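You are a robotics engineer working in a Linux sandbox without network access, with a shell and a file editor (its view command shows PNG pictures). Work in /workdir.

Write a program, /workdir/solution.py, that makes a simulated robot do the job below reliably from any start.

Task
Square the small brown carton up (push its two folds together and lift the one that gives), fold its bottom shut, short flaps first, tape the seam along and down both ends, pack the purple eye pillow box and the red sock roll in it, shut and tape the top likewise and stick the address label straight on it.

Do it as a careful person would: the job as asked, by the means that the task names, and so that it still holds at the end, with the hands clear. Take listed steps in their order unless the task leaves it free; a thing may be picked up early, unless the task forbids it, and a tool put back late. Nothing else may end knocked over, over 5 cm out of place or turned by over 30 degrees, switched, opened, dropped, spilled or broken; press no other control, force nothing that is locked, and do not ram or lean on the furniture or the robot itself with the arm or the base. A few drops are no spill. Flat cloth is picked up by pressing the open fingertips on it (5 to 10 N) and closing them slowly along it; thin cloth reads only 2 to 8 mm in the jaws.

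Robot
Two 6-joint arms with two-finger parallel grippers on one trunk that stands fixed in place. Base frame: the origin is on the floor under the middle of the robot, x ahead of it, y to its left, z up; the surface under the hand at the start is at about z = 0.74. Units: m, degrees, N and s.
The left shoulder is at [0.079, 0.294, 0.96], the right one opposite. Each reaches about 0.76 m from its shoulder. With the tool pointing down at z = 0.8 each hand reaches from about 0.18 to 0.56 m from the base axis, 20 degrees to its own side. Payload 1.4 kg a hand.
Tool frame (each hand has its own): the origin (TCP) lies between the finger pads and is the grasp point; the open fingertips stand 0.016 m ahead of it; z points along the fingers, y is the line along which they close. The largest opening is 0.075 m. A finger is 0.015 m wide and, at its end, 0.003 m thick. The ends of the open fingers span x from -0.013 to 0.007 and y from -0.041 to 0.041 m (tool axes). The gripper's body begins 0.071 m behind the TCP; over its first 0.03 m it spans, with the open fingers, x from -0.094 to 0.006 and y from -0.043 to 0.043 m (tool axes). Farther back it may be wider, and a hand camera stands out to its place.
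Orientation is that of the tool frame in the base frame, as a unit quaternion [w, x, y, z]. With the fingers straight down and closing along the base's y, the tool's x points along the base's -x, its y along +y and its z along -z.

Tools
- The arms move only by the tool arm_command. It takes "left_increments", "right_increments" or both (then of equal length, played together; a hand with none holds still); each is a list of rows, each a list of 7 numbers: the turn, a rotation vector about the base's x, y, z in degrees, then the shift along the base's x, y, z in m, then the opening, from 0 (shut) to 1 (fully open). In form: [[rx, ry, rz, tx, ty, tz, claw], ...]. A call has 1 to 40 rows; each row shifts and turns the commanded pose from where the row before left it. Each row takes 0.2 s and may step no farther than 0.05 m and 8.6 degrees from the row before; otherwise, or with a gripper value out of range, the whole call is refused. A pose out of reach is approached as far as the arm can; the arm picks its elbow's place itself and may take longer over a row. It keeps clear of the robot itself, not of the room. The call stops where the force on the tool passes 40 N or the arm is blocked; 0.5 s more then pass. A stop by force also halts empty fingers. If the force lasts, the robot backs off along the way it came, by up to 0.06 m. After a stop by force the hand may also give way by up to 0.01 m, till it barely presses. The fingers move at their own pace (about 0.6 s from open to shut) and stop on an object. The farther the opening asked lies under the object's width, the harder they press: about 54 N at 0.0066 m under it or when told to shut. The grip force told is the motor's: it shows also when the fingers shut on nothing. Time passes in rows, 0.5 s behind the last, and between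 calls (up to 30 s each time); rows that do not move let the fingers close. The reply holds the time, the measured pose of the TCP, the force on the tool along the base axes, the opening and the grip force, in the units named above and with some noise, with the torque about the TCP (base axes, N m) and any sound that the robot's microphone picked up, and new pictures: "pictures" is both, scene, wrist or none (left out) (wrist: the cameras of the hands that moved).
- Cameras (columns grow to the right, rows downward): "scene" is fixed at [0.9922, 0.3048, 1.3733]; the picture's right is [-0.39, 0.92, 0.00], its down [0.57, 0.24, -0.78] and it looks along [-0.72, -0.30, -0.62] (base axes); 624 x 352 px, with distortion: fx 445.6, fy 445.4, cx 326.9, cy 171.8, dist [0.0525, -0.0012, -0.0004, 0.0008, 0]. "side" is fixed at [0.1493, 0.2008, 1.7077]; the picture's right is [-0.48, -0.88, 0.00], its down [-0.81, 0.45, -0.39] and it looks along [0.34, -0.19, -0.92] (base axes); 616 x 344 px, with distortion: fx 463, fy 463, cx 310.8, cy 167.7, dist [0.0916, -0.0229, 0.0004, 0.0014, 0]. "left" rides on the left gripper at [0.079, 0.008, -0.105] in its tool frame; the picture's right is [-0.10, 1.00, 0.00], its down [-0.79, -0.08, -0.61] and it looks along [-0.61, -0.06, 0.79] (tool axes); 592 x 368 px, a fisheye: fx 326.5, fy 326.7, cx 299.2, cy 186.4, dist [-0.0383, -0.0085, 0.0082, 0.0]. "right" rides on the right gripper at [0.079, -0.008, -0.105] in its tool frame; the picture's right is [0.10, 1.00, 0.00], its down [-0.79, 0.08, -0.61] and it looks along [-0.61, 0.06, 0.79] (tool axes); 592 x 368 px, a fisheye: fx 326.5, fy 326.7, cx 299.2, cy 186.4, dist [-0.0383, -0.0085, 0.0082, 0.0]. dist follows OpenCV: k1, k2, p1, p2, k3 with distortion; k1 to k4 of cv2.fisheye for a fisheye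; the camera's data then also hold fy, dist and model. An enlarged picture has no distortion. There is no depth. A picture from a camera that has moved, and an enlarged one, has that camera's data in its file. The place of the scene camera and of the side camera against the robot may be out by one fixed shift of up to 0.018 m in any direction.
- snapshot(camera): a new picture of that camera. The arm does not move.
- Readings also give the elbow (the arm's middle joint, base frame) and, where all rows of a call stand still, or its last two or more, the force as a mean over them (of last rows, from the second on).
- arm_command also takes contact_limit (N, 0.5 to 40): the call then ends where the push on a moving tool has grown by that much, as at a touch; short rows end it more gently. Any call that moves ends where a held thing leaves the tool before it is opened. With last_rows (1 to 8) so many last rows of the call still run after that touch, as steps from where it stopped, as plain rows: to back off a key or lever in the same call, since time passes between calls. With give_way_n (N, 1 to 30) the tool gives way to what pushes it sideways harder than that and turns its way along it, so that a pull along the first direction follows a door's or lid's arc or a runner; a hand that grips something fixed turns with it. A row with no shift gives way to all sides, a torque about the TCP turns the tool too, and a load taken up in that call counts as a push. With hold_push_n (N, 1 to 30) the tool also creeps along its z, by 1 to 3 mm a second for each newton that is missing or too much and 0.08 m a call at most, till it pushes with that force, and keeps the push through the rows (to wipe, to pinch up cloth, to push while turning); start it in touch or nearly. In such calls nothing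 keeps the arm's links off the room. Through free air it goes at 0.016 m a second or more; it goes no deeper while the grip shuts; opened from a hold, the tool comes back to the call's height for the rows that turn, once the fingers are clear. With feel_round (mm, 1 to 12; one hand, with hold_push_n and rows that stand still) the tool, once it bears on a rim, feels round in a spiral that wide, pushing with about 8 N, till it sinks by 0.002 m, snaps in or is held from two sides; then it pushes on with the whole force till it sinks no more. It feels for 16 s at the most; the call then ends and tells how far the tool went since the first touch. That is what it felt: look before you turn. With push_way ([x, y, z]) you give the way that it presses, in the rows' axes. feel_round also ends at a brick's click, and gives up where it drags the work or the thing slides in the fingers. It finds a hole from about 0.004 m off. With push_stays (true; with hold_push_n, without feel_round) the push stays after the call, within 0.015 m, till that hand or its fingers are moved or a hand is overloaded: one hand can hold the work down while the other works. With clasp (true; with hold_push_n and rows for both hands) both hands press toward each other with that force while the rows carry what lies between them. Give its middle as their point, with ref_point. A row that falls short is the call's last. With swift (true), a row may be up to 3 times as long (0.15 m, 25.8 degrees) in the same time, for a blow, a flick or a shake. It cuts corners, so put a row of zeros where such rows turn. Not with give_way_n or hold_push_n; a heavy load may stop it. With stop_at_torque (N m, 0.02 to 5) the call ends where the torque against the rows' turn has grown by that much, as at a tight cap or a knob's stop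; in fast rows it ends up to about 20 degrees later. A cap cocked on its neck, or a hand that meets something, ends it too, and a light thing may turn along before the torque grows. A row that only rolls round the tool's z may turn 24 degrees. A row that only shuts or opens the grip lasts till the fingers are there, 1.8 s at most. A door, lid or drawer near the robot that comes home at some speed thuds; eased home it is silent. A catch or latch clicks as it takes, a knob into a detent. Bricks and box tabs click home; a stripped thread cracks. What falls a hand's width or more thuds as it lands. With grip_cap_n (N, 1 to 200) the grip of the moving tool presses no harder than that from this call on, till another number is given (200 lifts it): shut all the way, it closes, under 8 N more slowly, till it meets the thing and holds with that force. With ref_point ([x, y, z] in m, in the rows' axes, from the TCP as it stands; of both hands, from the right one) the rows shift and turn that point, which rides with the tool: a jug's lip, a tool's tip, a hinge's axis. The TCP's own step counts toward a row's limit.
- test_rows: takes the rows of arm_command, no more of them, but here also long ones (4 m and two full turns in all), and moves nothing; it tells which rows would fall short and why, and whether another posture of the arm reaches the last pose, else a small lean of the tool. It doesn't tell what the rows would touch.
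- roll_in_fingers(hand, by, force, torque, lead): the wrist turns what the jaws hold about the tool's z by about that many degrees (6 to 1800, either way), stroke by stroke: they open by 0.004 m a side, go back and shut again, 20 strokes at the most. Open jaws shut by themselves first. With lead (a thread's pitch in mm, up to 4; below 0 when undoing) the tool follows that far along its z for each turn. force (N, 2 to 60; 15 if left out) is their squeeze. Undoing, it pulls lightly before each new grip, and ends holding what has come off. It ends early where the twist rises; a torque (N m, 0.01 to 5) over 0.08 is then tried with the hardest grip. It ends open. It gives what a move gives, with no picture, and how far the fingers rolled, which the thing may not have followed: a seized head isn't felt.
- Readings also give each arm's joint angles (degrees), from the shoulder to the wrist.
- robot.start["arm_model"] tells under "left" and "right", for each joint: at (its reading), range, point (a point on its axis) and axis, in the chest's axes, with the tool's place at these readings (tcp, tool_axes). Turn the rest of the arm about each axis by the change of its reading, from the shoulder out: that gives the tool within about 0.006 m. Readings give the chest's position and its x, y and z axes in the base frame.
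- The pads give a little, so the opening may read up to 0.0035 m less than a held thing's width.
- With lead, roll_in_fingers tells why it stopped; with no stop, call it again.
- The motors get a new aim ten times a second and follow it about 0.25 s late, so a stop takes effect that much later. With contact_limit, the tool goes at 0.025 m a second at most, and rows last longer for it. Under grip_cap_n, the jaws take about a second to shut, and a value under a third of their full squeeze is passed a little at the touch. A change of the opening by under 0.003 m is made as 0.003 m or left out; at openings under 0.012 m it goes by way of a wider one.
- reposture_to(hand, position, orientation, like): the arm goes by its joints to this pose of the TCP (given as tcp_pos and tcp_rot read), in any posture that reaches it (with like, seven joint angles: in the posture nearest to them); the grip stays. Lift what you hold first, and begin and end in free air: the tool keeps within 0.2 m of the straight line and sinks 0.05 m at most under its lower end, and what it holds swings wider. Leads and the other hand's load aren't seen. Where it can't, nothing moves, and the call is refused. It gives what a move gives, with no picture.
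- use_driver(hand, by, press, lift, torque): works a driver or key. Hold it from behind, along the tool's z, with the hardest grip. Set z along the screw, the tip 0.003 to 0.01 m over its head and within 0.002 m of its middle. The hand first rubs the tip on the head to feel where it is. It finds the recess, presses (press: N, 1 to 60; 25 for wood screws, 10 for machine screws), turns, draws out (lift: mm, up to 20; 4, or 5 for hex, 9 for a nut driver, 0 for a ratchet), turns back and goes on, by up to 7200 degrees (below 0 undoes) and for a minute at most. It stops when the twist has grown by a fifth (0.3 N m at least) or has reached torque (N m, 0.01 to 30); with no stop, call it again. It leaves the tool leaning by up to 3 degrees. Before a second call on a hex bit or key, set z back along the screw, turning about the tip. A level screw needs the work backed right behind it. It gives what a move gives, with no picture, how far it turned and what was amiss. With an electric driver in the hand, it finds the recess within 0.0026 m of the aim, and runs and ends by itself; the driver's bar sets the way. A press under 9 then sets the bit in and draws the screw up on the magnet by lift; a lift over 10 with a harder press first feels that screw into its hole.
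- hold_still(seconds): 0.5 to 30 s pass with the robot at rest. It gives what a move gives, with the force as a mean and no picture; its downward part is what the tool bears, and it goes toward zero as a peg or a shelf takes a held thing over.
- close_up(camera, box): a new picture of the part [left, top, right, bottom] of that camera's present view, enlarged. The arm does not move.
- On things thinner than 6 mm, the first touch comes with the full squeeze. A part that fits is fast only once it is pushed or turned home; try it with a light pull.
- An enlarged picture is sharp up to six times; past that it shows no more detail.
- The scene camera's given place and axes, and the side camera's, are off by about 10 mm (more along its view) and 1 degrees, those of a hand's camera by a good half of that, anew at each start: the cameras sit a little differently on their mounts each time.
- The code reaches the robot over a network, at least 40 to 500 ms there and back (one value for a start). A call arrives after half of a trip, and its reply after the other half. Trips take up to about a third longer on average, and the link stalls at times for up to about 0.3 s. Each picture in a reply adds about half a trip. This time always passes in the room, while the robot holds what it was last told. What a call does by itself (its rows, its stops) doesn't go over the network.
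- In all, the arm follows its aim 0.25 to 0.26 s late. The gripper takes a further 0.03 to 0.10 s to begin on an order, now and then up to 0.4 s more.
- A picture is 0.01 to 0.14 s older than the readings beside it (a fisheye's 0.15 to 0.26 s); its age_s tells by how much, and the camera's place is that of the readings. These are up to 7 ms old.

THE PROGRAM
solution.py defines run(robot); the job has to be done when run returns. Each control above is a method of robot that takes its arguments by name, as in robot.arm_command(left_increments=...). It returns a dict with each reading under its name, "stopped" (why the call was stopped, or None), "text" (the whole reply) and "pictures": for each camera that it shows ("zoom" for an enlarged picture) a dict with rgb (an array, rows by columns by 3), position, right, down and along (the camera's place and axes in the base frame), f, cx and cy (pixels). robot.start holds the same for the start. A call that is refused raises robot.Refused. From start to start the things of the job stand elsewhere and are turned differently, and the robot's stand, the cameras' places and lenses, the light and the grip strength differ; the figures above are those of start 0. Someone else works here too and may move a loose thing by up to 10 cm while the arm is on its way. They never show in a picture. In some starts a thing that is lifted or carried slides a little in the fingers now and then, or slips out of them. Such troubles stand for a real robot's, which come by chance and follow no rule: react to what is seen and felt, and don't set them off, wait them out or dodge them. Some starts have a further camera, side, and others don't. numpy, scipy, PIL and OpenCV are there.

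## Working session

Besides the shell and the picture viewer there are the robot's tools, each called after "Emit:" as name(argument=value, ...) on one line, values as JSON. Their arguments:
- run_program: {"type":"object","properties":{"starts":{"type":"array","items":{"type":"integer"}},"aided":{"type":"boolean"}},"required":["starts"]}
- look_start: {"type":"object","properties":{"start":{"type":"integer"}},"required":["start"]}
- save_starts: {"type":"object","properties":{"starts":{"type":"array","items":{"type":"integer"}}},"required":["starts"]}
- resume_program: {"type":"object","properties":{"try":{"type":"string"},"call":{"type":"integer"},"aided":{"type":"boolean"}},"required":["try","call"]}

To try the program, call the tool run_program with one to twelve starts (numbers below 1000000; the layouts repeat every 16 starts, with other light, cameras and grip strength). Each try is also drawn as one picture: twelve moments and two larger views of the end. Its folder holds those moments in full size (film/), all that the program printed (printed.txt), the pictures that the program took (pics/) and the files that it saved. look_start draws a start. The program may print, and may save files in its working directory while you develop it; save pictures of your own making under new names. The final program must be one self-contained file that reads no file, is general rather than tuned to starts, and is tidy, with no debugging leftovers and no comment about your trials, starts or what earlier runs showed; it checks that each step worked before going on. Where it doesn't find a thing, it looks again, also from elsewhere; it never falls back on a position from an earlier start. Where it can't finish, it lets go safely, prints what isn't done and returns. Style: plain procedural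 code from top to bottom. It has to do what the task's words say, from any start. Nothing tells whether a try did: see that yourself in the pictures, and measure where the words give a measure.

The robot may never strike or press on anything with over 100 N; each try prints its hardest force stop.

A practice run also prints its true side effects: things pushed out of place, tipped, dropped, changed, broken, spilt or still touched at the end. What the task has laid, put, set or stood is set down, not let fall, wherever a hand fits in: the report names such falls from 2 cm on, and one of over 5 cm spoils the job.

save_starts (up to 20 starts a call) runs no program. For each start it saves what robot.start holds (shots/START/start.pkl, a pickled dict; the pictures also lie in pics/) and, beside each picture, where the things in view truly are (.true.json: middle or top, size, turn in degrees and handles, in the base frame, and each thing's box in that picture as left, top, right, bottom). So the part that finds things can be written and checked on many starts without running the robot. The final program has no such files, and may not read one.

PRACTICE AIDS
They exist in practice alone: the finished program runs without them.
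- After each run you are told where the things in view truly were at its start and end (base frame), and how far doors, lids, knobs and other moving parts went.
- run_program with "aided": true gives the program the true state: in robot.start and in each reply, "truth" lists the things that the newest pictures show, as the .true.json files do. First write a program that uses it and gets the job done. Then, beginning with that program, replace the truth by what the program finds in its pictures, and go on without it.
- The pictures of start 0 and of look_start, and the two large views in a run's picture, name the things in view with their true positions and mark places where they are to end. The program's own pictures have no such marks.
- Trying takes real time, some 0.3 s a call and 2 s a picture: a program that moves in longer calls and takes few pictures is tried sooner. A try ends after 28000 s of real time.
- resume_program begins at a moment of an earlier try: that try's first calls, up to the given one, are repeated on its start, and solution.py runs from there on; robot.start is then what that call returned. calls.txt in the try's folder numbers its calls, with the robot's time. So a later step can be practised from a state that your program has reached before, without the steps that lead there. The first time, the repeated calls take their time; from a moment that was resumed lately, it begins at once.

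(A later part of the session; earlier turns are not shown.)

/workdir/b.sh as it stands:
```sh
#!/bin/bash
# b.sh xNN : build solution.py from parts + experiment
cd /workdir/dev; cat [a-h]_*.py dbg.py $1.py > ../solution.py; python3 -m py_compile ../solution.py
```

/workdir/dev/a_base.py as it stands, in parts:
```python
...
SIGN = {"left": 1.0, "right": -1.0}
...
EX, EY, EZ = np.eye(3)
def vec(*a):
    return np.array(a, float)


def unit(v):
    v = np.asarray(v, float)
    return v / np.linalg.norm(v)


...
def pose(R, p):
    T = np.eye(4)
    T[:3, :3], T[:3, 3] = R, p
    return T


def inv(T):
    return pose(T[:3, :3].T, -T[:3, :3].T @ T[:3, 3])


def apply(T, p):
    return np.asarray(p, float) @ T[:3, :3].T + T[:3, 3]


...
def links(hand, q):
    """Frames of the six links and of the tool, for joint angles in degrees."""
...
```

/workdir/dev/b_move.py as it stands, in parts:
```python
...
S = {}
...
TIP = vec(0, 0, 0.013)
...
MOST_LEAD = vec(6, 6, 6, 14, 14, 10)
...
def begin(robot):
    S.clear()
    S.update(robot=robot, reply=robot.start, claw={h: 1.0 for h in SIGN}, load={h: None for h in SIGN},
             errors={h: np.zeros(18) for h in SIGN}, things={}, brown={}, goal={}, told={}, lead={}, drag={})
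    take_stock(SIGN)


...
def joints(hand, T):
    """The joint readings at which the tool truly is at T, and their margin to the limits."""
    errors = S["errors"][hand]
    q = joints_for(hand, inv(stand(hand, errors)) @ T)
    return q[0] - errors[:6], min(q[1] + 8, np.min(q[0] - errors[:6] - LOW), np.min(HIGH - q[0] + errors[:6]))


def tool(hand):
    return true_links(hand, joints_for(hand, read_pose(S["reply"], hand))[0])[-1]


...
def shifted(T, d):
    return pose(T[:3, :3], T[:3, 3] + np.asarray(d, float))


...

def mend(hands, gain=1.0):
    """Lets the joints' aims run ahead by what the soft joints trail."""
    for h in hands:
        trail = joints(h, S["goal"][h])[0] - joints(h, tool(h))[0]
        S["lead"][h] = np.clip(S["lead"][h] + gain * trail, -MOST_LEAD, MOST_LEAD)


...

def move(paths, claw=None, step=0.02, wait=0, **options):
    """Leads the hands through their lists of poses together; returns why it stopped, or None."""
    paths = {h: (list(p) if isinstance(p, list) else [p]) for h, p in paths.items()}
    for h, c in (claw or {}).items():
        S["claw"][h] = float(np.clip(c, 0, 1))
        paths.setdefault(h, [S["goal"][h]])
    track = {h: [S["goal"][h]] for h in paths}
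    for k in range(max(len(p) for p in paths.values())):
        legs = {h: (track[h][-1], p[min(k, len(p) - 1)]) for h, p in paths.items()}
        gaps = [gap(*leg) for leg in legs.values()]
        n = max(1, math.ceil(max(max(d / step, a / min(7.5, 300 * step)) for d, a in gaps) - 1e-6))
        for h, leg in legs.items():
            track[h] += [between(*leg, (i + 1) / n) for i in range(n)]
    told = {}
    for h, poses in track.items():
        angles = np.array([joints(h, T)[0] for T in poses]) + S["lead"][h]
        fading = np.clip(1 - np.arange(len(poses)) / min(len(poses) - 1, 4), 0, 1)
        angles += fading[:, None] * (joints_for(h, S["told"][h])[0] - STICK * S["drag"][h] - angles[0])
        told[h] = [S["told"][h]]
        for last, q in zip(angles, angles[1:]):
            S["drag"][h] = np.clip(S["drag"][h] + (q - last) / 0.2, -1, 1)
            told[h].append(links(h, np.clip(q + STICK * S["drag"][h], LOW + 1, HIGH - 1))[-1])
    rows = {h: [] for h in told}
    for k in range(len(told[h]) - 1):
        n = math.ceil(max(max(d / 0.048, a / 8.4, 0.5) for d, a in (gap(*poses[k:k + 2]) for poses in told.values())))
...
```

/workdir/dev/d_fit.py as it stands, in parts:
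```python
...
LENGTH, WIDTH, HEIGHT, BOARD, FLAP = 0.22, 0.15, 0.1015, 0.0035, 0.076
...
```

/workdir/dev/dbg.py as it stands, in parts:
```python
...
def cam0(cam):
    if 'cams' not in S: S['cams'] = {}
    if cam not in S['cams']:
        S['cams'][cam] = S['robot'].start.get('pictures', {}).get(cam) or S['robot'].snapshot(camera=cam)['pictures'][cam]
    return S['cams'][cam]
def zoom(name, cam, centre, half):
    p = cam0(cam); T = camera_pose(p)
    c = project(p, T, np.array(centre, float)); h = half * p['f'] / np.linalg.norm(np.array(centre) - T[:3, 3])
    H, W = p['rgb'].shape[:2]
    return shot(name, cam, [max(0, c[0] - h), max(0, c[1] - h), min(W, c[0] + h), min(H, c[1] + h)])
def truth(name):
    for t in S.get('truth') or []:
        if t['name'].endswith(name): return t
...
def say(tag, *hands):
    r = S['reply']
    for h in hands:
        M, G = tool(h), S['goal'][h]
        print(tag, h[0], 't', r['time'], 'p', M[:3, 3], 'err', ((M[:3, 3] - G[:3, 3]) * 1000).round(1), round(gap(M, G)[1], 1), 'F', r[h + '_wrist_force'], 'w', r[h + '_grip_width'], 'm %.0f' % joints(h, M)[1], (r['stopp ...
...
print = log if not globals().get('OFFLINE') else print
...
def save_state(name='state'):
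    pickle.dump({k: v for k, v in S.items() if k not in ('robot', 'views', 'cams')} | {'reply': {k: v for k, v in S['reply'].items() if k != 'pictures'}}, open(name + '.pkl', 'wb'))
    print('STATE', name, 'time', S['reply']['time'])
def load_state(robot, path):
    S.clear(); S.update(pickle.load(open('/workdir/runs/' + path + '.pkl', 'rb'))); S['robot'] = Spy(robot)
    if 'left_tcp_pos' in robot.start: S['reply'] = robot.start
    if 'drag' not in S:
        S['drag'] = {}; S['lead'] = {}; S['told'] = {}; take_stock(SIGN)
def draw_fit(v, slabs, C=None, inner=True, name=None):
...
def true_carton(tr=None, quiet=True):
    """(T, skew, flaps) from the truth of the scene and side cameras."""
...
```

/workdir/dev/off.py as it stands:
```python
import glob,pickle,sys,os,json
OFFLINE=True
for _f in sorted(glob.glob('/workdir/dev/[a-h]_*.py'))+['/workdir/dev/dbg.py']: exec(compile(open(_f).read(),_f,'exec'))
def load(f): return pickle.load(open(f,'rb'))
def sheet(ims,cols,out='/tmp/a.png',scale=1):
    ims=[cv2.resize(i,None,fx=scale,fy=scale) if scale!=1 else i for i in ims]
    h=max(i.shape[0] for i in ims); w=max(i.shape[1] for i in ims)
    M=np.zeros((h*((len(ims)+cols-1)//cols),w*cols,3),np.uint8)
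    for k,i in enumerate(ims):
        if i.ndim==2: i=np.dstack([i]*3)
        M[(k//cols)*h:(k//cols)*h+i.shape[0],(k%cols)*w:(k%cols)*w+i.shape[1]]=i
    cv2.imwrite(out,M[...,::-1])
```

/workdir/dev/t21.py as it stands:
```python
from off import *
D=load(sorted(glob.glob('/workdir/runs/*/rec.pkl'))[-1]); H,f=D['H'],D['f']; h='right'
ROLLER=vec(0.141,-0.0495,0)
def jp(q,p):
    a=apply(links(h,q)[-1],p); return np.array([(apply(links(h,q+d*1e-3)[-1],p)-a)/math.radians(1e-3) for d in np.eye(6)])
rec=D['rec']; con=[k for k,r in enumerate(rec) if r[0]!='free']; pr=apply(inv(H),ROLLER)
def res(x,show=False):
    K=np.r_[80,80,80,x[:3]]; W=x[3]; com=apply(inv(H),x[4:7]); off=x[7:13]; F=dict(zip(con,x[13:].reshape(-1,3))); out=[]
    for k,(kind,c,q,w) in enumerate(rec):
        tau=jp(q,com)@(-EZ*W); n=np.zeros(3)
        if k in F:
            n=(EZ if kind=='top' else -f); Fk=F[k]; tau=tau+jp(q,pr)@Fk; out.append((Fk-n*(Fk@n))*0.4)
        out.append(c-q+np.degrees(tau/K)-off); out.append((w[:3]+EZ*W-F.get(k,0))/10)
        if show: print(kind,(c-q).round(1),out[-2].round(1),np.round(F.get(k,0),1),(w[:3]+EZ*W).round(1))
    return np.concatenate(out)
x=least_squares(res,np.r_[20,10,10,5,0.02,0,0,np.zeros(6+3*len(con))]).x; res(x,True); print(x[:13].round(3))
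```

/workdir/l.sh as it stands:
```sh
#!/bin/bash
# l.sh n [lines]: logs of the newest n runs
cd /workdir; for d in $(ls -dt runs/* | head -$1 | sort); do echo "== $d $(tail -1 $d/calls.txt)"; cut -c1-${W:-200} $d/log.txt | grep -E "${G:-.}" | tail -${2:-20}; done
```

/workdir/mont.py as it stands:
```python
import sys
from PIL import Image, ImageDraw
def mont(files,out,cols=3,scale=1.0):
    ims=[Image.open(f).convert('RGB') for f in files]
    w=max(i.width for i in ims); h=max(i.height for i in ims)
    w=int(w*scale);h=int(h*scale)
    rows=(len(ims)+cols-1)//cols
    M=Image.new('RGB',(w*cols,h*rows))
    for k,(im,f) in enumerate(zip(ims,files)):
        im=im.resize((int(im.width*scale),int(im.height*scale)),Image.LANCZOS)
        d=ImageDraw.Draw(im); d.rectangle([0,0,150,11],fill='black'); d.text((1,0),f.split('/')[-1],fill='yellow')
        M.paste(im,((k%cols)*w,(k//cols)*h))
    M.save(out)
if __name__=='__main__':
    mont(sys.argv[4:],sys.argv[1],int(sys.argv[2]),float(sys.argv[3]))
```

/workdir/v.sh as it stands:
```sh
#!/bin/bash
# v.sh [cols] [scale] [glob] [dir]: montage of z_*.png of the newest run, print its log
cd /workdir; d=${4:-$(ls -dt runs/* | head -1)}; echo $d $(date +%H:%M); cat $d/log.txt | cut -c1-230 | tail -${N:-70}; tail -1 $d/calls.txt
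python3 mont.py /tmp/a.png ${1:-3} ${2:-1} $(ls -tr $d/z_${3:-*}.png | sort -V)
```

```bash
cd /workdir && ./l.sh 1 && cd dev && python3 t21.py
```

```text
== runs/050_start0 331 401.9 s snapshot
  ! 14 346.2 heard: rip
  ! 29 367.8 the left forearm leant on something, up to 5 N
  ! 30 369.5 the left forearm leant on something, up to 7 N
  ! 31 371.0 the left forearm leant on something, up to 7 N
  ! 32 372.9 the left forearm leant on something, up to 4 N
  ! 34 377.1 heard: snap
  ! 48 398.9 heard: rip
end t 401.4 at [ 0.422 -0.033  0.866] x [-0.71  0.71 -0.  ] z [ 0.  0. -1.] skew 87.6 [90. 90. 90. 90. -0.  1.  2. -0.]
free [ 0.3 -0.4 -3.5 -0.  -1.2 -0.5] [-0.2  0.7 -1.1  0.8  0.1 -0. ] 0 [-8.5  1.9 -3.1]
free [ 0.5 -2.5 -1.5 -3.1 -0.1 -1.1] [ 0.  -1.3  1.2  0.   0.3  0. ] 0 [ 5.1 -0.3  1.9]
free [ 0.7 -1.3 -1.8 -3.5  1.2 -2. ] [ 0.1 -0.3  0.9 -0.3  1.  -0.2] 0 [4.6 0.4 0.5]
free [ 0.3 -1.2 -1.7 -1.6  0.7 -0.3] [-0.2 -0.1  0.6 -0.8 -0.7 -0.2] 0 [-6.1  3.5  0.1]
free [ 0.3 -0.4 -4.  -0.1 -1.5 -0.6] [-0.2  0.7 -1.6  0.6 -0.1 -0.2] 0 [-12.4   1.1  -7.2]
free [ 0.5 -1.2 -2.9 -1.  -1.  -0.5] [ 0.  -0.3 -0.4  0.1  0.1 -0. ] 0 [5.7 0.1 1.7]
free [ 0.5 -0.6 -2.3 -1.9 -0.9 -0.5] [-0.1  0.3  0.2 -0.2  0.   0.1] 0 [0.9 0.  2. ]
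top [ 0.4 -0.4 -2.3 -1.  -1.  -1.2] [-0.2  0.2 -0.1 -0.1 -0.3 -0.2] [ 0.1 -0.1  1.2] [ 1.3 -1.5  5.1]
top [ 0.5 -0.2 -0.9 -1.5 -0.3 -1.8] [-0.1 -0.   1.1 -0.5 -0.4 -0.2] [-0.7 -0.5  2.8] [ 1.5 -0.6  6.6]
free [ 0.3 -0.7 -2.7 -1.5 -0.9 -1. ] [-0.2  0.2 -0.2  0.2  0.  -0.4] 0 [-3.3  0.3 -4.3]
free [ 0.2 -0.6 -2.7 -1.2 -1.1 -0.9] [-0.3  0.3 -0.2  0.  -0.  -0.4] 0 [-4.6  1.1 -3.1]
free [ 0.4 -0.8 -2.2 -2.7 -0.3 -1. ] [-0.2  0.1  0.4 -0.4 -0.   0.1] 0 [8.8 1.2 5.2]
free [ 0.5 -1.3 -2.4 -3.  -0.1 -0.9] [-0.  -0.4  0.3 -0.2  0.2  0.4] 0 [1.4 0.  0.7]
top [ 0.5 -1.1 -2.2 -1.9 -0.  -1. ] [-0.  -0.3  0.3 -0.   0.3  0.3] [0.3 0.3 0.5] [3.8 0.  1.8]
top [ 0.6 -1.  -1.5 -0.2  0.2 -1.3] [ 0.1 -0.6  0.5  0.   0.3  0.2] [0.4 0.6 1.9] [3.9 0.7 4.8]
free [ 0.5 -0.8 -2.9 -2.7  0.1 -1.3] [ 0.   0.1 -0.2  0.1  0.5  0.1] 0 [-2.5 -1.2 -2.2]
free [ 0.5 -0.5 -2.9 -2.6  0.2 -0.9] [-0.   0.4 -0.3 -0.4  0.4  0.3] 0 [-4.8 -0.9 -3.8]
free [ 1.  -0.5 -1.8 -2.3  0.3 -1.5] [ 0.5  0.2  0.8  0.2 -0.1  0.2] 0 [4.4 0.4 4.4]
free [ 1.  -0.4 -2.1 -2.8  0.1 -1.7] [0.4 0.4 0.6 0.1 0.1 0.1] 0 [3.1 1.  3.1]
top [ 1.2 -0.1 -1.8 -1.3 -0.5 -1.6] [ 0.5  0.1  0.3 -0.1 -0.  -0.2] [-0.3 -0.5  1.8] [4.1 0.5 4.5]
top [ 1.4  0.1 -1.6 -0.9 -0.6 -1.7] [ 0.7  0.1  0.4 -0.1 -0.  -0.4] [-0.4 -0.6  2.3] [ 0.4 -1.9  2.8]
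free [ 1.4 -0.2 -3.7 -3.1 -0.  -1.8] [ 0.8  0.6 -1.  -0.3 -0.1 -0. ] 0 [-1.  -2.1 -2.7]
free [ 0.7 -0.1 -3.5 -2.1  0.3 -1.8] [ 0.2  0.7 -0.9  0.2 -0.1 -0.1] 0 [-3.6 -1.6 -3.6]
free [ 0.7 -0.2 -4.   0.4 -1.5 -0.4] [ 0.1  0.9 -1.6  1.3 -0.2  0. ] 0 [-7.6  1.1 -3.9]
free [ 0.3 -1.3 -2.6 -0.5 -1.6 -0.5] [-0.3 -0.3 -0.2  0.4 -0.3 -0.1] 0 [ 5.  -0.8  0.4]
free [ 0.4 -1.8 -2.  -1.5 -0.9 -0.7] [-0.1 -0.8  0.5 -0.1  0.3 -0.1] 0 [ 6.1 -0.4  1.8]
wall [ 1.1 -1.6 -1.6 -0.6 -3.   0.6] [-0.1 -0.4  0.7 -0.2 -0.2 -0.1] [ 1.3 -1.5 -0.5] [ 7.3 -2.3  0.6]
wall [ 1.5 -1.7 -1.2  0.6 -4.2  2.2] [-0.3 -0.6  0.9 -0.2  0.1  0.4] [ 2.6 -2.7 -0.7] [ 7.3 -3.4  1.3]
free [ 0.3 -1.  -2.7 -0.8 -1.4 -0.3] [-0.3 -0.  -0.2  0.7 -0.3  0.4] 0 [-5.7  1.2 -1.6]
free [ 0.2 -0.6 -2.5  0.1 -2.5  0.3] [-0.3  0.4 -0.3 -0.4 -0.8 -0. ] 0 [-7.5  2.3 -0.7]
free [ 0.4 -1.7 -1.9  0.1 -1.6  0.3] [-0.2 -0.8  0.3 -0.9  0.3 -0.2] 0 [ 7.1 -1.9 -0.8]
wall [ 1.4 -1.4 -1.7  1.8 -4.   1.6] [ 0.1 -0.4  0.3 -0.4 -0.4 -0.2] [ 1.5 -1.5 -0.7] [ 7.6 -3.3 -0.4]
wall [ 2.  -1.3 -1.7  4.3 -5.3  2.8] [-0.1 -0.5 -0.2  0.4  0.3  0.1] [ 3.5 -3.2 -0.4] [ 9.5 -5.  -0.3]
free [ 0.3 -0.2 -3.7  1.3 -2.2  0.7] [-0.3  0.7 -1.5  0.4 -0.4  0.3] 0 [-6.2  1.7 -0.6]
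[10.927 12.494 18.684  3.933  0.086  0.14  -0.098  0.536  0.827 -0.93   4.782 -0.417  0.616]
```

```bash
cd /workdir
python3 - <<'EOF'
s=open('dev/b_move.py').read()
old=s[s.index('def mend'):s.index('def move')]
new='''def levers(hand, q, point):
    """For each joint, the degrees that it gives to a force at a point of the tool and to a torque."""
    frames = np.array(links(hand, q))
    axes = frames[range(6), :3, (2, 1, 1, 1, 2, 0)] * vec(-SIGN[hand], 1, 1, 1, SIGN[hand], -SIGN[hand])[:, None]
    return np.degrees(np.c_[np.cross(axes, apply(frames[6], point) - frames[:6, :3, 3]), axes] / STIFFNESS[:, None])


def strain(hand, q):
    """How far the joints' aims must run ahead for the hand to bear its load and give its push."""
    return sum((levers(hand, q, point)[:, :3] @ force for point, force in (S["weight"][hand], S["push"][hand]) if force.any()), np.zeros(6))


def mend(hands, gain=1.0):
    """Lets the joints' aims run ahead by what the soft joints trail, leaving a push as strong as it is."""
    for h in hands:
        (point, force), goal, now = S["push"][h], S["goal"][h], tool(h)
        way = force / max(np.linalg.norm(force), 1e-9)
        q = joints(h, now)[0]
        trail = joints(h, shifted(goal, way * ((apply(now, point) - apply(goal, point)) @ way)))[0] - q
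        if force.any():
            L = levers(h, q, point)
            trail -= L[:, :3] @ way * (np.linalg.solve(L, trail)[:3] @ way)
        S["lead"][h] = np.clip(S["lead"][h] + gain * trail, -MOST_LEAD, MOST_LEAD)


def push(hand, force=(0, 0, 0), point=TIP):
    S["push"][hand] = (point, np.array(force, float))


def relax(hands):
    for hand in hands:
        S["lead"][hand] = np.zeros(6)
        push(hand)


'''
s=s.replace(old,new)
s=s.replace('''        angles = np.array([joints(h, T)[0] for T in poses]) + S["lead"][h]
''','''        angles = np.array([q + strain(h, q) for q in (joints(h, T)[0] for T in poses)]) + S["lead"][h]
''')
s=s.replace("lead={}, drag={})","lead={}, drag={}, push={},\n             weight={h: (TIP, np.zeros(3)) for h in SIGN})")
s=s.replace('STICK =','STIFFNESS = vec(80, 80, 80, 10, 10, 10)\nSTICK =')
open('dev/b_move.py','w').write(s)
s=open('dev/dbg.py').read()
s=s.replace("    if 'drag' not in S:\n","    S.setdefault('push', {h: (TIP, np.zeros(3)) for h in SIGN}); S.setdefault('weight', {h: (TIP, np.zeros(3)) for h in SIGN})\n    if 'drag' not in S:\n")
open('dev/dbg.py','w').write(s)
EOF
cat > dev/x27.py <<'EOF'
ROLLER=vec(0.141,-0.0495,0)
def gun_at(p,f,g):
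    f=unit(f); u=-EZ*math.cos(math.radians(g))-f*math.sin(math.radians(g)); w=np.cross(EZ,f); R=np.column_stack([u,np.cross(w,u),w])
    return pose(R,np.array(p)-R@ROLLER)
def run(robot):
    load_state(robot,'047_start0/state'); cam0('scene'); cam0('side'); H=S['H']; R='right'; pr=apply(inv(H),ROLLER)
    T=S['carton']['T']; f=T[:3,0]*np.sign(T[1,0]); top=T[:3,3]+EZ*(HEIGHT/2+BOARD/2); w=np.cross(EZ,f); n=[0]; A=np.c_[f,w,EZ]
    S['weight'][R]=(apply(inv(H),(0.025,0,-0.005)),4.5*EZ); relax([R])
    def go(s,z,g,F=(0,0,0),pic=False,step=0.006,gain=0.8):
        mend([R],gain); push(R,A@F,pr)
        move({R:gun_at(top+f*s+EZ*z,f,g)@H},step=step)
        G=tool(R)@inv(H); r=apply(G,ROLLER)-top; c=true_carton(); t=truth('tape gun')
        print(S['robot'].n,(round(s,3),round(z,3),g),'roller',(r@A*1000).round(0),'g',round(math.degrees(math.atan2(-G[:3,0]@f,-G[2,0]))),'F',(np.array(S['reply']['right_wrist_force'])@A).round(0),'C',((c['T'][:3,3]-T[:3,3])@A*1000).round(0),c['flaps'][[0,2]].round(0),'slip',t and ((t['centre']-G[:3,3])@A*1000).round(0),S['lead'][R].round(1))
        if pic: zoom(n[0],'scene',top+f*(s*0.6)+EZ*0.01,0.12); n[0]+=1
    push('left',-8*EZ); move({'left':S['goal']['left']}); say('left','left')
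    for k in range(3): go(-0.145,-0.045,-50,step=0.02,gain=1 if k else 0)
    go(-0.128,-0.045,-50); go(-0.128,-0.045,-50,(4,0,0),gain=0); go(-0.128,-0.045,-50,(7,0,0),1)
    for z in (-0.033,-0.021,-0.01): go(-0.128,z,-50,(7,0,0))
    go(-0.128,-0.003,-45,(2,0,0),1); go(-0.122,0.014,-30); go(-0.1,0.016,-10,pic=1); go(-0.1,0.011,-10); go(-0.1,0.011,-10,(0,0,-4),gain=0); go(-0.1,0.011,-10,(0,0,-8),1)
    for s in (-0.088,-0.076,-0.064,-0.052): go(s,0.011,-10,(0,0,-8))
    zoom(n[0],'scene',top+f*(-0.06),0.12); zoom(20,'side',top+f*(-0.06),0.15); save_state()
EOF
./b.sh x27
```

```text
(no output)
```

Emit:
resume_program(try="047_start0", call=280, aided=true)

```text
start 0: the program ran to its end; ended at 377 s after 66 calls; force stops 0; side effects: mail carton back bottom is still touched; mail carton front bottom is still touched; mail gun is still touched; picture: runs/051_start0/film.png
truly, at the start (base frame, m): small brown carton middle [0.44, 0.015, 0.742], turned -90.0 degrees; purple eye pillow box middle [0.338, 0.28, 0.758], turned -84.0 degrees; small brown carton inside top [0.395, 0.015, 0.818], turned -90.0 degrees; red sock roll middle [0.37, -0.32, 0.76], turned -86.0 degrees; address label middle [0.52, 0.305, 0.815], turned -90.0 degrees; small brown carton back bottom flap middle [0.351, -0.135, 0.751], turned to 0.0 degrees (shut 90.0, open 0.0); small brown carton back wall middle [0.44, -0.135, 0.751], turned to 178.0 degrees (shut 90.0, open 0.0); small brown carton front bottom flap middle [0.351, 0.015, 0.742], turned to 0.0 degrees (shut 90.0, open 0.0); small brown carton left bottom flap middle [0.355, 0.05, 0.748], turned to 0.0 degrees (shut 90.0, open 0.0); small brown carton left wall middle [0.44, 0.05, 0.748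], turned to 2.0 degrees (shut 90.0, open 0.0); label feeder middle [0.546, 0.305, 0.777], turned -90.0 degrees; small brown carton back top flap middle [0.529, -0.135, 0.751], turned to 0.0 degrees (shut 90.0, open 0.0); small brown carton right top flap middle [0.525, -0.17, 0.744], turned to -0.0 degrees (shut 90.0, open 0.0); small brown carton left top flap middle [0.525, 0.05, 0.748], turned to 0.0 degrees (shut 90.0, open 0.0); small brown carton front top flap middle [0.529, 0.015, 0.742], turned to 0.0 degrees (shut 90.0, open 0.0); red tape gun middle [0.459, -0.448, 0.769], turned 5.0 degrees
truly, at the end (base frame, m): small brown carton middle [0.287, -0.019, 0.866], turned -56.0 degrees; purple eye pillow box middle [0.338, 0.28, 0.758], turned -84.0 degrees; small brown carton inside top [0.351, 0.024, 0.911], turned -56.0 degrees; red sock roll middle [0.37, -0.32, 0.76], turned -86.0 degrees; address label middle [0.52, 0.305, 0.815], turned -90.0 degrees; small brown carton left bottom flap middle [0.311, 0.083, 0.91], turned to 95.2 degrees (shut 90.0, open 0.0); small brown carton front bottom flap middle [0.319, 0.003, 0.917], turned to 90.5 degrees (shut 90.0, open 0.0); small brown carton back bottom flap middle [0.386, 0.041, 0.916], turned to 90.8 degrees (shut 90.0, open 0.0); red tape gun middle [0.489, -0.117, 1.048], turned 168.0 degrees; small brown carton left wall middle [0.291, 0.115, 0.866], turned to 88.1 degrees (shut 90.0, open 0.0); small brown carton back wall middle [0.418, 0.062, 0.866], turned to 91.9 degrees (shut 90.0, open 0.0); small brown carton right bottom flap middle [0.395, -0.04, 0.905], turned to 102.6 degrees (shut 90.0, open 0.0); small brown carton left top flap middle [0.291, 0.114, 0.781], turned to 1.2 degrees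 (shut 90.0, open 0.0); small brown carton right wall middle [0.414, -0.071, 0.866], turned to 88.1 degrees (shut 90.0, open 0.0); small brown carton back top flap middle [0.413, 0.06, 0.777], turned to 7.1 degrees (shut 90.0, open 0.0); small brown carton right top flap middle [0.414, -0.071, 0.781], turned to 0.0 degrees (shut 90.0, open 0.0)
truly, parts that move: small brown carton back bottom flap turns from 90 (shut) to 0 (open) degrees: 0 at the start, 0 to 90.8 on the way, 90.8 at the end; small brown carton back wall turns from 90 (shut) to 0 (open) degrees: 178 at the start, 91.9 to 178 on the way, 91.9 at the end; small brown carton front bottom flap turns from 90 (shut) to 0 (open) degrees: 0 at the start, 0 to 90.5 on the way, 90.5 at the end; small brown carton left bottom flap turns from 90 (shut) to 0 (open) degrees: 0 at the start, 0 to 95.2 on the way, 95.2 at the end; small brown carton left wall turns from 90 (shut) to 0 (open) degrees: 2 at the start, 2 to 88.1 on the way, 88.1 at the end; small brown carton back top flap turns from 90 (shut) to 0 (open) degrees: 0 at the start, 0 to 7.1 on the way, 7.1 at the end; small brown carton right top flap turns from 90 (shut) to 0 (open) degrees: -0 at the start, -0 to -0 on the way, 0 at the end; small brown carton left top flap turns from 90 (shut) to 0 (open) degrees: 0 at the start, 0 to 1.3 on the way, 1.2 at the end
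```

```bash
cd /workdir && N=48 ./v.sh 3 0.7
```

```text
runs/051_start0 23:12
left l t 326.6 p [0.3813 0.0018 0.9295] err [ 0.6 -1.  -0.4] 0.3 F [0.7, -0.9, 18.1] w 0.0445 m 34 
6 (-0.145, -0.045, -50) roller [-148.   -2.  -41.] g -50 F [-1.  1. -4.] C [ 0.  0. -0.] [90. 90.] slip [-1. -1. -1.] [0. 0. 0. 0. 0. 0.]
9 (-0.145, -0.045, -50) roller [-146.   -2.  -44.] g -50 F [ 3.  2. -3.] C [ 0.  0. -0.] [90. 90.] slip [-2.  1. -1.] [ 0.2  0.7 -0.9  1.5 -0.5 -1. ]
12 (-0.145, -0.045, -50) roller [-146.   -0.  -45.] g -50 F [ 5.  3. -4.] C [ 0.  0. -0.] [90. 90.] slip [-2.  1. -0.] [ 0.3  1.2 -1.6  2.9 -0.8 -1.8]
15 (-0.128, -0.045, -50) roller [-129.    1.  -52.] g -51 F [-8. -4. -5.] C [ 0.  0. -0.] [90. 90.] slip [-1.  1. -2.] [ 0.3  1.2 -1.7  3.3 -0.8 -1.8]
18 (-0.128, -0.045, -50) roller [-126.    2.  -52.] g -51 F [-11.  -4.  -5.] C [ 0.  0. -0.] [90. 90.] slip [-4.  0. -2.] [ 0.3  1.2 -1.7  3.3 -0.8 -1.8]
21 (-0.128, -0.045, -50) roller [-204.  -21.  -60.] g -39 F [ 6.  4. -8.] C [ 0.  0. -0.] [90. 90.] slip [-2. -1. -0.] [ -4.8  -1.1  -3.2 -11.7  14.  -10. ]
  ! 23 340.6 heard: rip
25 (-0.128, -0.033, -50) roller [-34.  45.  -2.] g -79 F [-10.   3.  -3.] C [91. 11. -0.] [90. 90.] slip [43.  9. 12.] [  6.   6.   6.  14. -14.  10.]
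28 (-0.128, -0.021, -50) roller [-226.  -26.   17.] g -32 F [ 5.  3. -6.] C [91. 11. -0.] [90. 90.] slip [-2.  4.  0.] [ -6.   -6.   -5.2 -14.   14.  -10. ]
31 (-0.128, -0.01, -50) roller [ 9. 76. 79.] g -94 F [ 0.  0. -4.] C [91. 11. -0.] [90. 90.] slip [-6.  4.  1.] [  6.   6.   6.  14. -14.  10.]
34 (-0.128, -0.003, -45) roller [-213.  -33.   71.] g -40 F [-1. -0. -4.] C [91. 11. -0.] [90. 90.] slip [-2.  5. -1.] [ -6.   -6.   -1.3 -14.   14.   10. ]
38 (-0.122, 0.014, -30) roller [24. 61. 19.] g -60 F [ 1.  0. -4.] C [91. 11. -0.] [90. 90.] slip [-6.  4.  2.] [  6.   6.   6.  14. -14.  10.]
41 (-0.1, 0.016, -10) roller [-57.  15.   2.] g -17 F [-3. -4. -3.] C [91. 11. -0.] [90. 90.] slip [-4.  6.  3.] [ 1.4  1.6  0.6  6.4 -4.2  2.1]
45 (-0.1, 0.011, -10) roller [-84.   8.   3.] g -13 F [-0. -0. -4.] C [91. 11. -0.] [90. 90.] slip [0. 4. 3.] [ 0.7  0.4 -0.3  4.4 -0.7  0. ]
48 (-0.1, 0.011, -10) roller [-82.  24. -14.] g -13 F [ 3.  3. -5.] C [91. 11. -0.] [90. 90.] slip [-0.  5.  4.] [ 0.7  0.4 -0.3  4.4 -0.7  0. ]
51 (-0.1, 0.011, -10) roller [-78. -24.  69.] g -11 F [-0. -2. -5.] C [90. 11. -0.] [90. 90.] slip [-1.  5.  2.] [  0.4  -5.9  -2.8 -14.   -7.7   9.1]
55 (-0.088, 0.011, -10) roller [ -60.  136. -123.] g -17 F [-0.  1. -2.] C [90. 11. -0.] [90. 90.] slip [-3.  5.  7.] [  0.5   6.    6.   14.    3.9 -10. ]
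58 (-0.076, 0.011, -10) roller [-6.  9. 25.] g -17 F [-4. -6. -1.] C [90. 11. -0.] [90. 90.] slip [-3.  5.  3.] [  0.9  -6.    5.1 -14.  -14.   10. ]
  ! 59 373.6 heard: rip
61 (-0.064, 0.011, -10) roller [-32.  23. -15.] g -17 F [ 0.  1. 20.] C [91. 11. -0.] [90. 91.] slip [ 6.  5. 19.] [  0.3   6.    6.   14.    5.8 -10. ]
64 (-0.052, 0.011, -10) roller [-31.   6.  -7.] g -13 F [-1. -0.  8.] C [90. 10. -0.] [90. 91.] slip [ 5. 10. 10.] [ 0.3  1.3  4.3 -2.   2.8 -5.1]
STATE state time 375.7
346 376.9 s close_up
```

View /tmp/a.png

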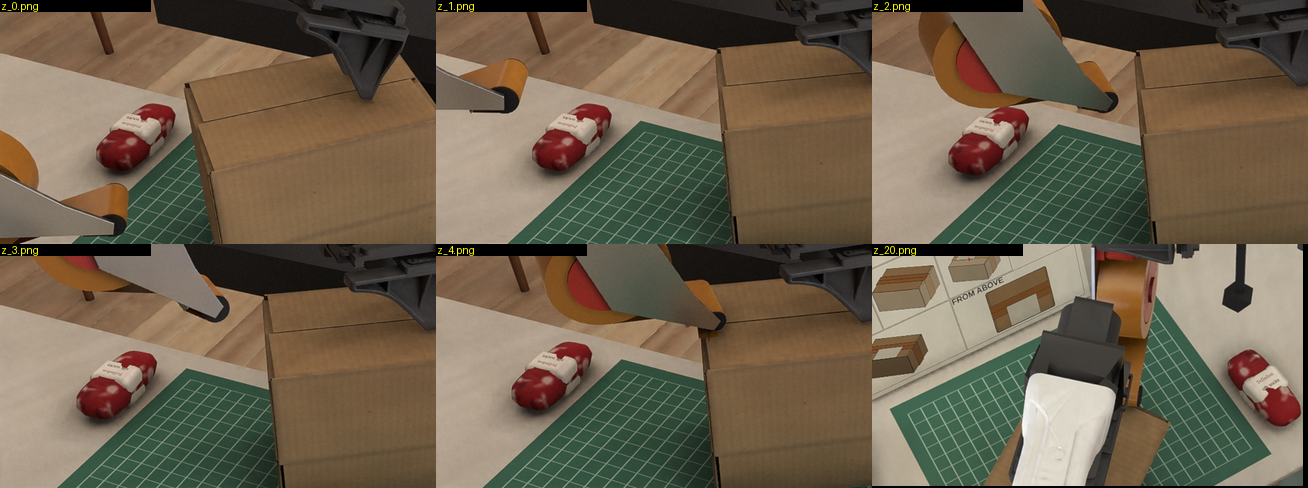

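```bash
cd /workdir && ls dev && wc -l dev/*.py
```

```text
a_base.py
b_move.py
c_cam.py
d_fit.py
dbg.py
e_cal.py
f_carton.py
g_flaps.py
kin.py
off.py
t1.py
t10.py
t11.py
t12.py
t13.py
t14.py
t15.py
t16.py
t17.py
t18.py
t19.py
t2.py
t20.py
t21.py
t3.py
t4.py
t5.py
t6.py
t7.py
t8.py
t9.py
t_grid.py
t_kin.py
x01.py
x02.py
x03.py
x04.py
x05.py
x06.py
x07.py
x08.py
x09.py
x10.py
x11.py
x12.py
x13.py
x14.py
x15.py
x16.py
x17.py
x18.py
x19.py
x20.py
x21.py
x22.py
x23.py
x24.py
x25.py
x26.py
x27.py
   100 dev/a_base.py
   283 dev/b_move.py
    49 dev/c_cam.py
   195 dev/d_fit.py
   138 dev/dbg.py
   243 dev/e_cal.py
   275 dev/f_carton.py
   127 dev/g_flaps.py
    18 dev/kin.py
    12 dev/off.py
    11 dev/t1.py
    12 dev/t10.py
    22 dev/t11.py
    25 dev/t12.py
    21 dev/t13.py
    28 dev/t14.py
     9 dev/t15.py
    13 dev/t16.py
    10 dev/t17.py
    16 dev/t18.py
    22 dev/t19.py
    35 dev/t2.py
    10 dev/t20.py
    16 dev/t21.py
    34 dev/t3.py
    25 dev/t4.py
    13 dev/t5.py
    39 dev/t6.py
    50 dev/t7.py
    18 dev/t8.py
    38 dev/t9.py
    15 dev/t_grid.py
    11 dev/t_kin.py
    34 dev/x01.py
    14 dev/x02.py
    27 dev/x03.py
    33 dev/x04.py
     9 dev/x05.py
    24 dev/x06.py
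    32 dev/x07.py
    34 dev/x08.py
    13 dev/x09.py
    42 dev/x10.py
    15 dev/x11.py
    12 dev/x12.py
     7 dev/x13.py
    22 dev/x14.py
    13 dev/x15.py
     3 dev/x16.py
    20 dev/x17.py
     6 dev/x18.py
    23 dev/x19.py
    18 dev/x20.py
    18 dev/x21.py
     3 dev/x22.py
    16 dev/x23.py
    16 dev/x24.py
    14 dev/x25.py
    28 dev/x26.py
    21 dev/x27.py
  2450 total
```

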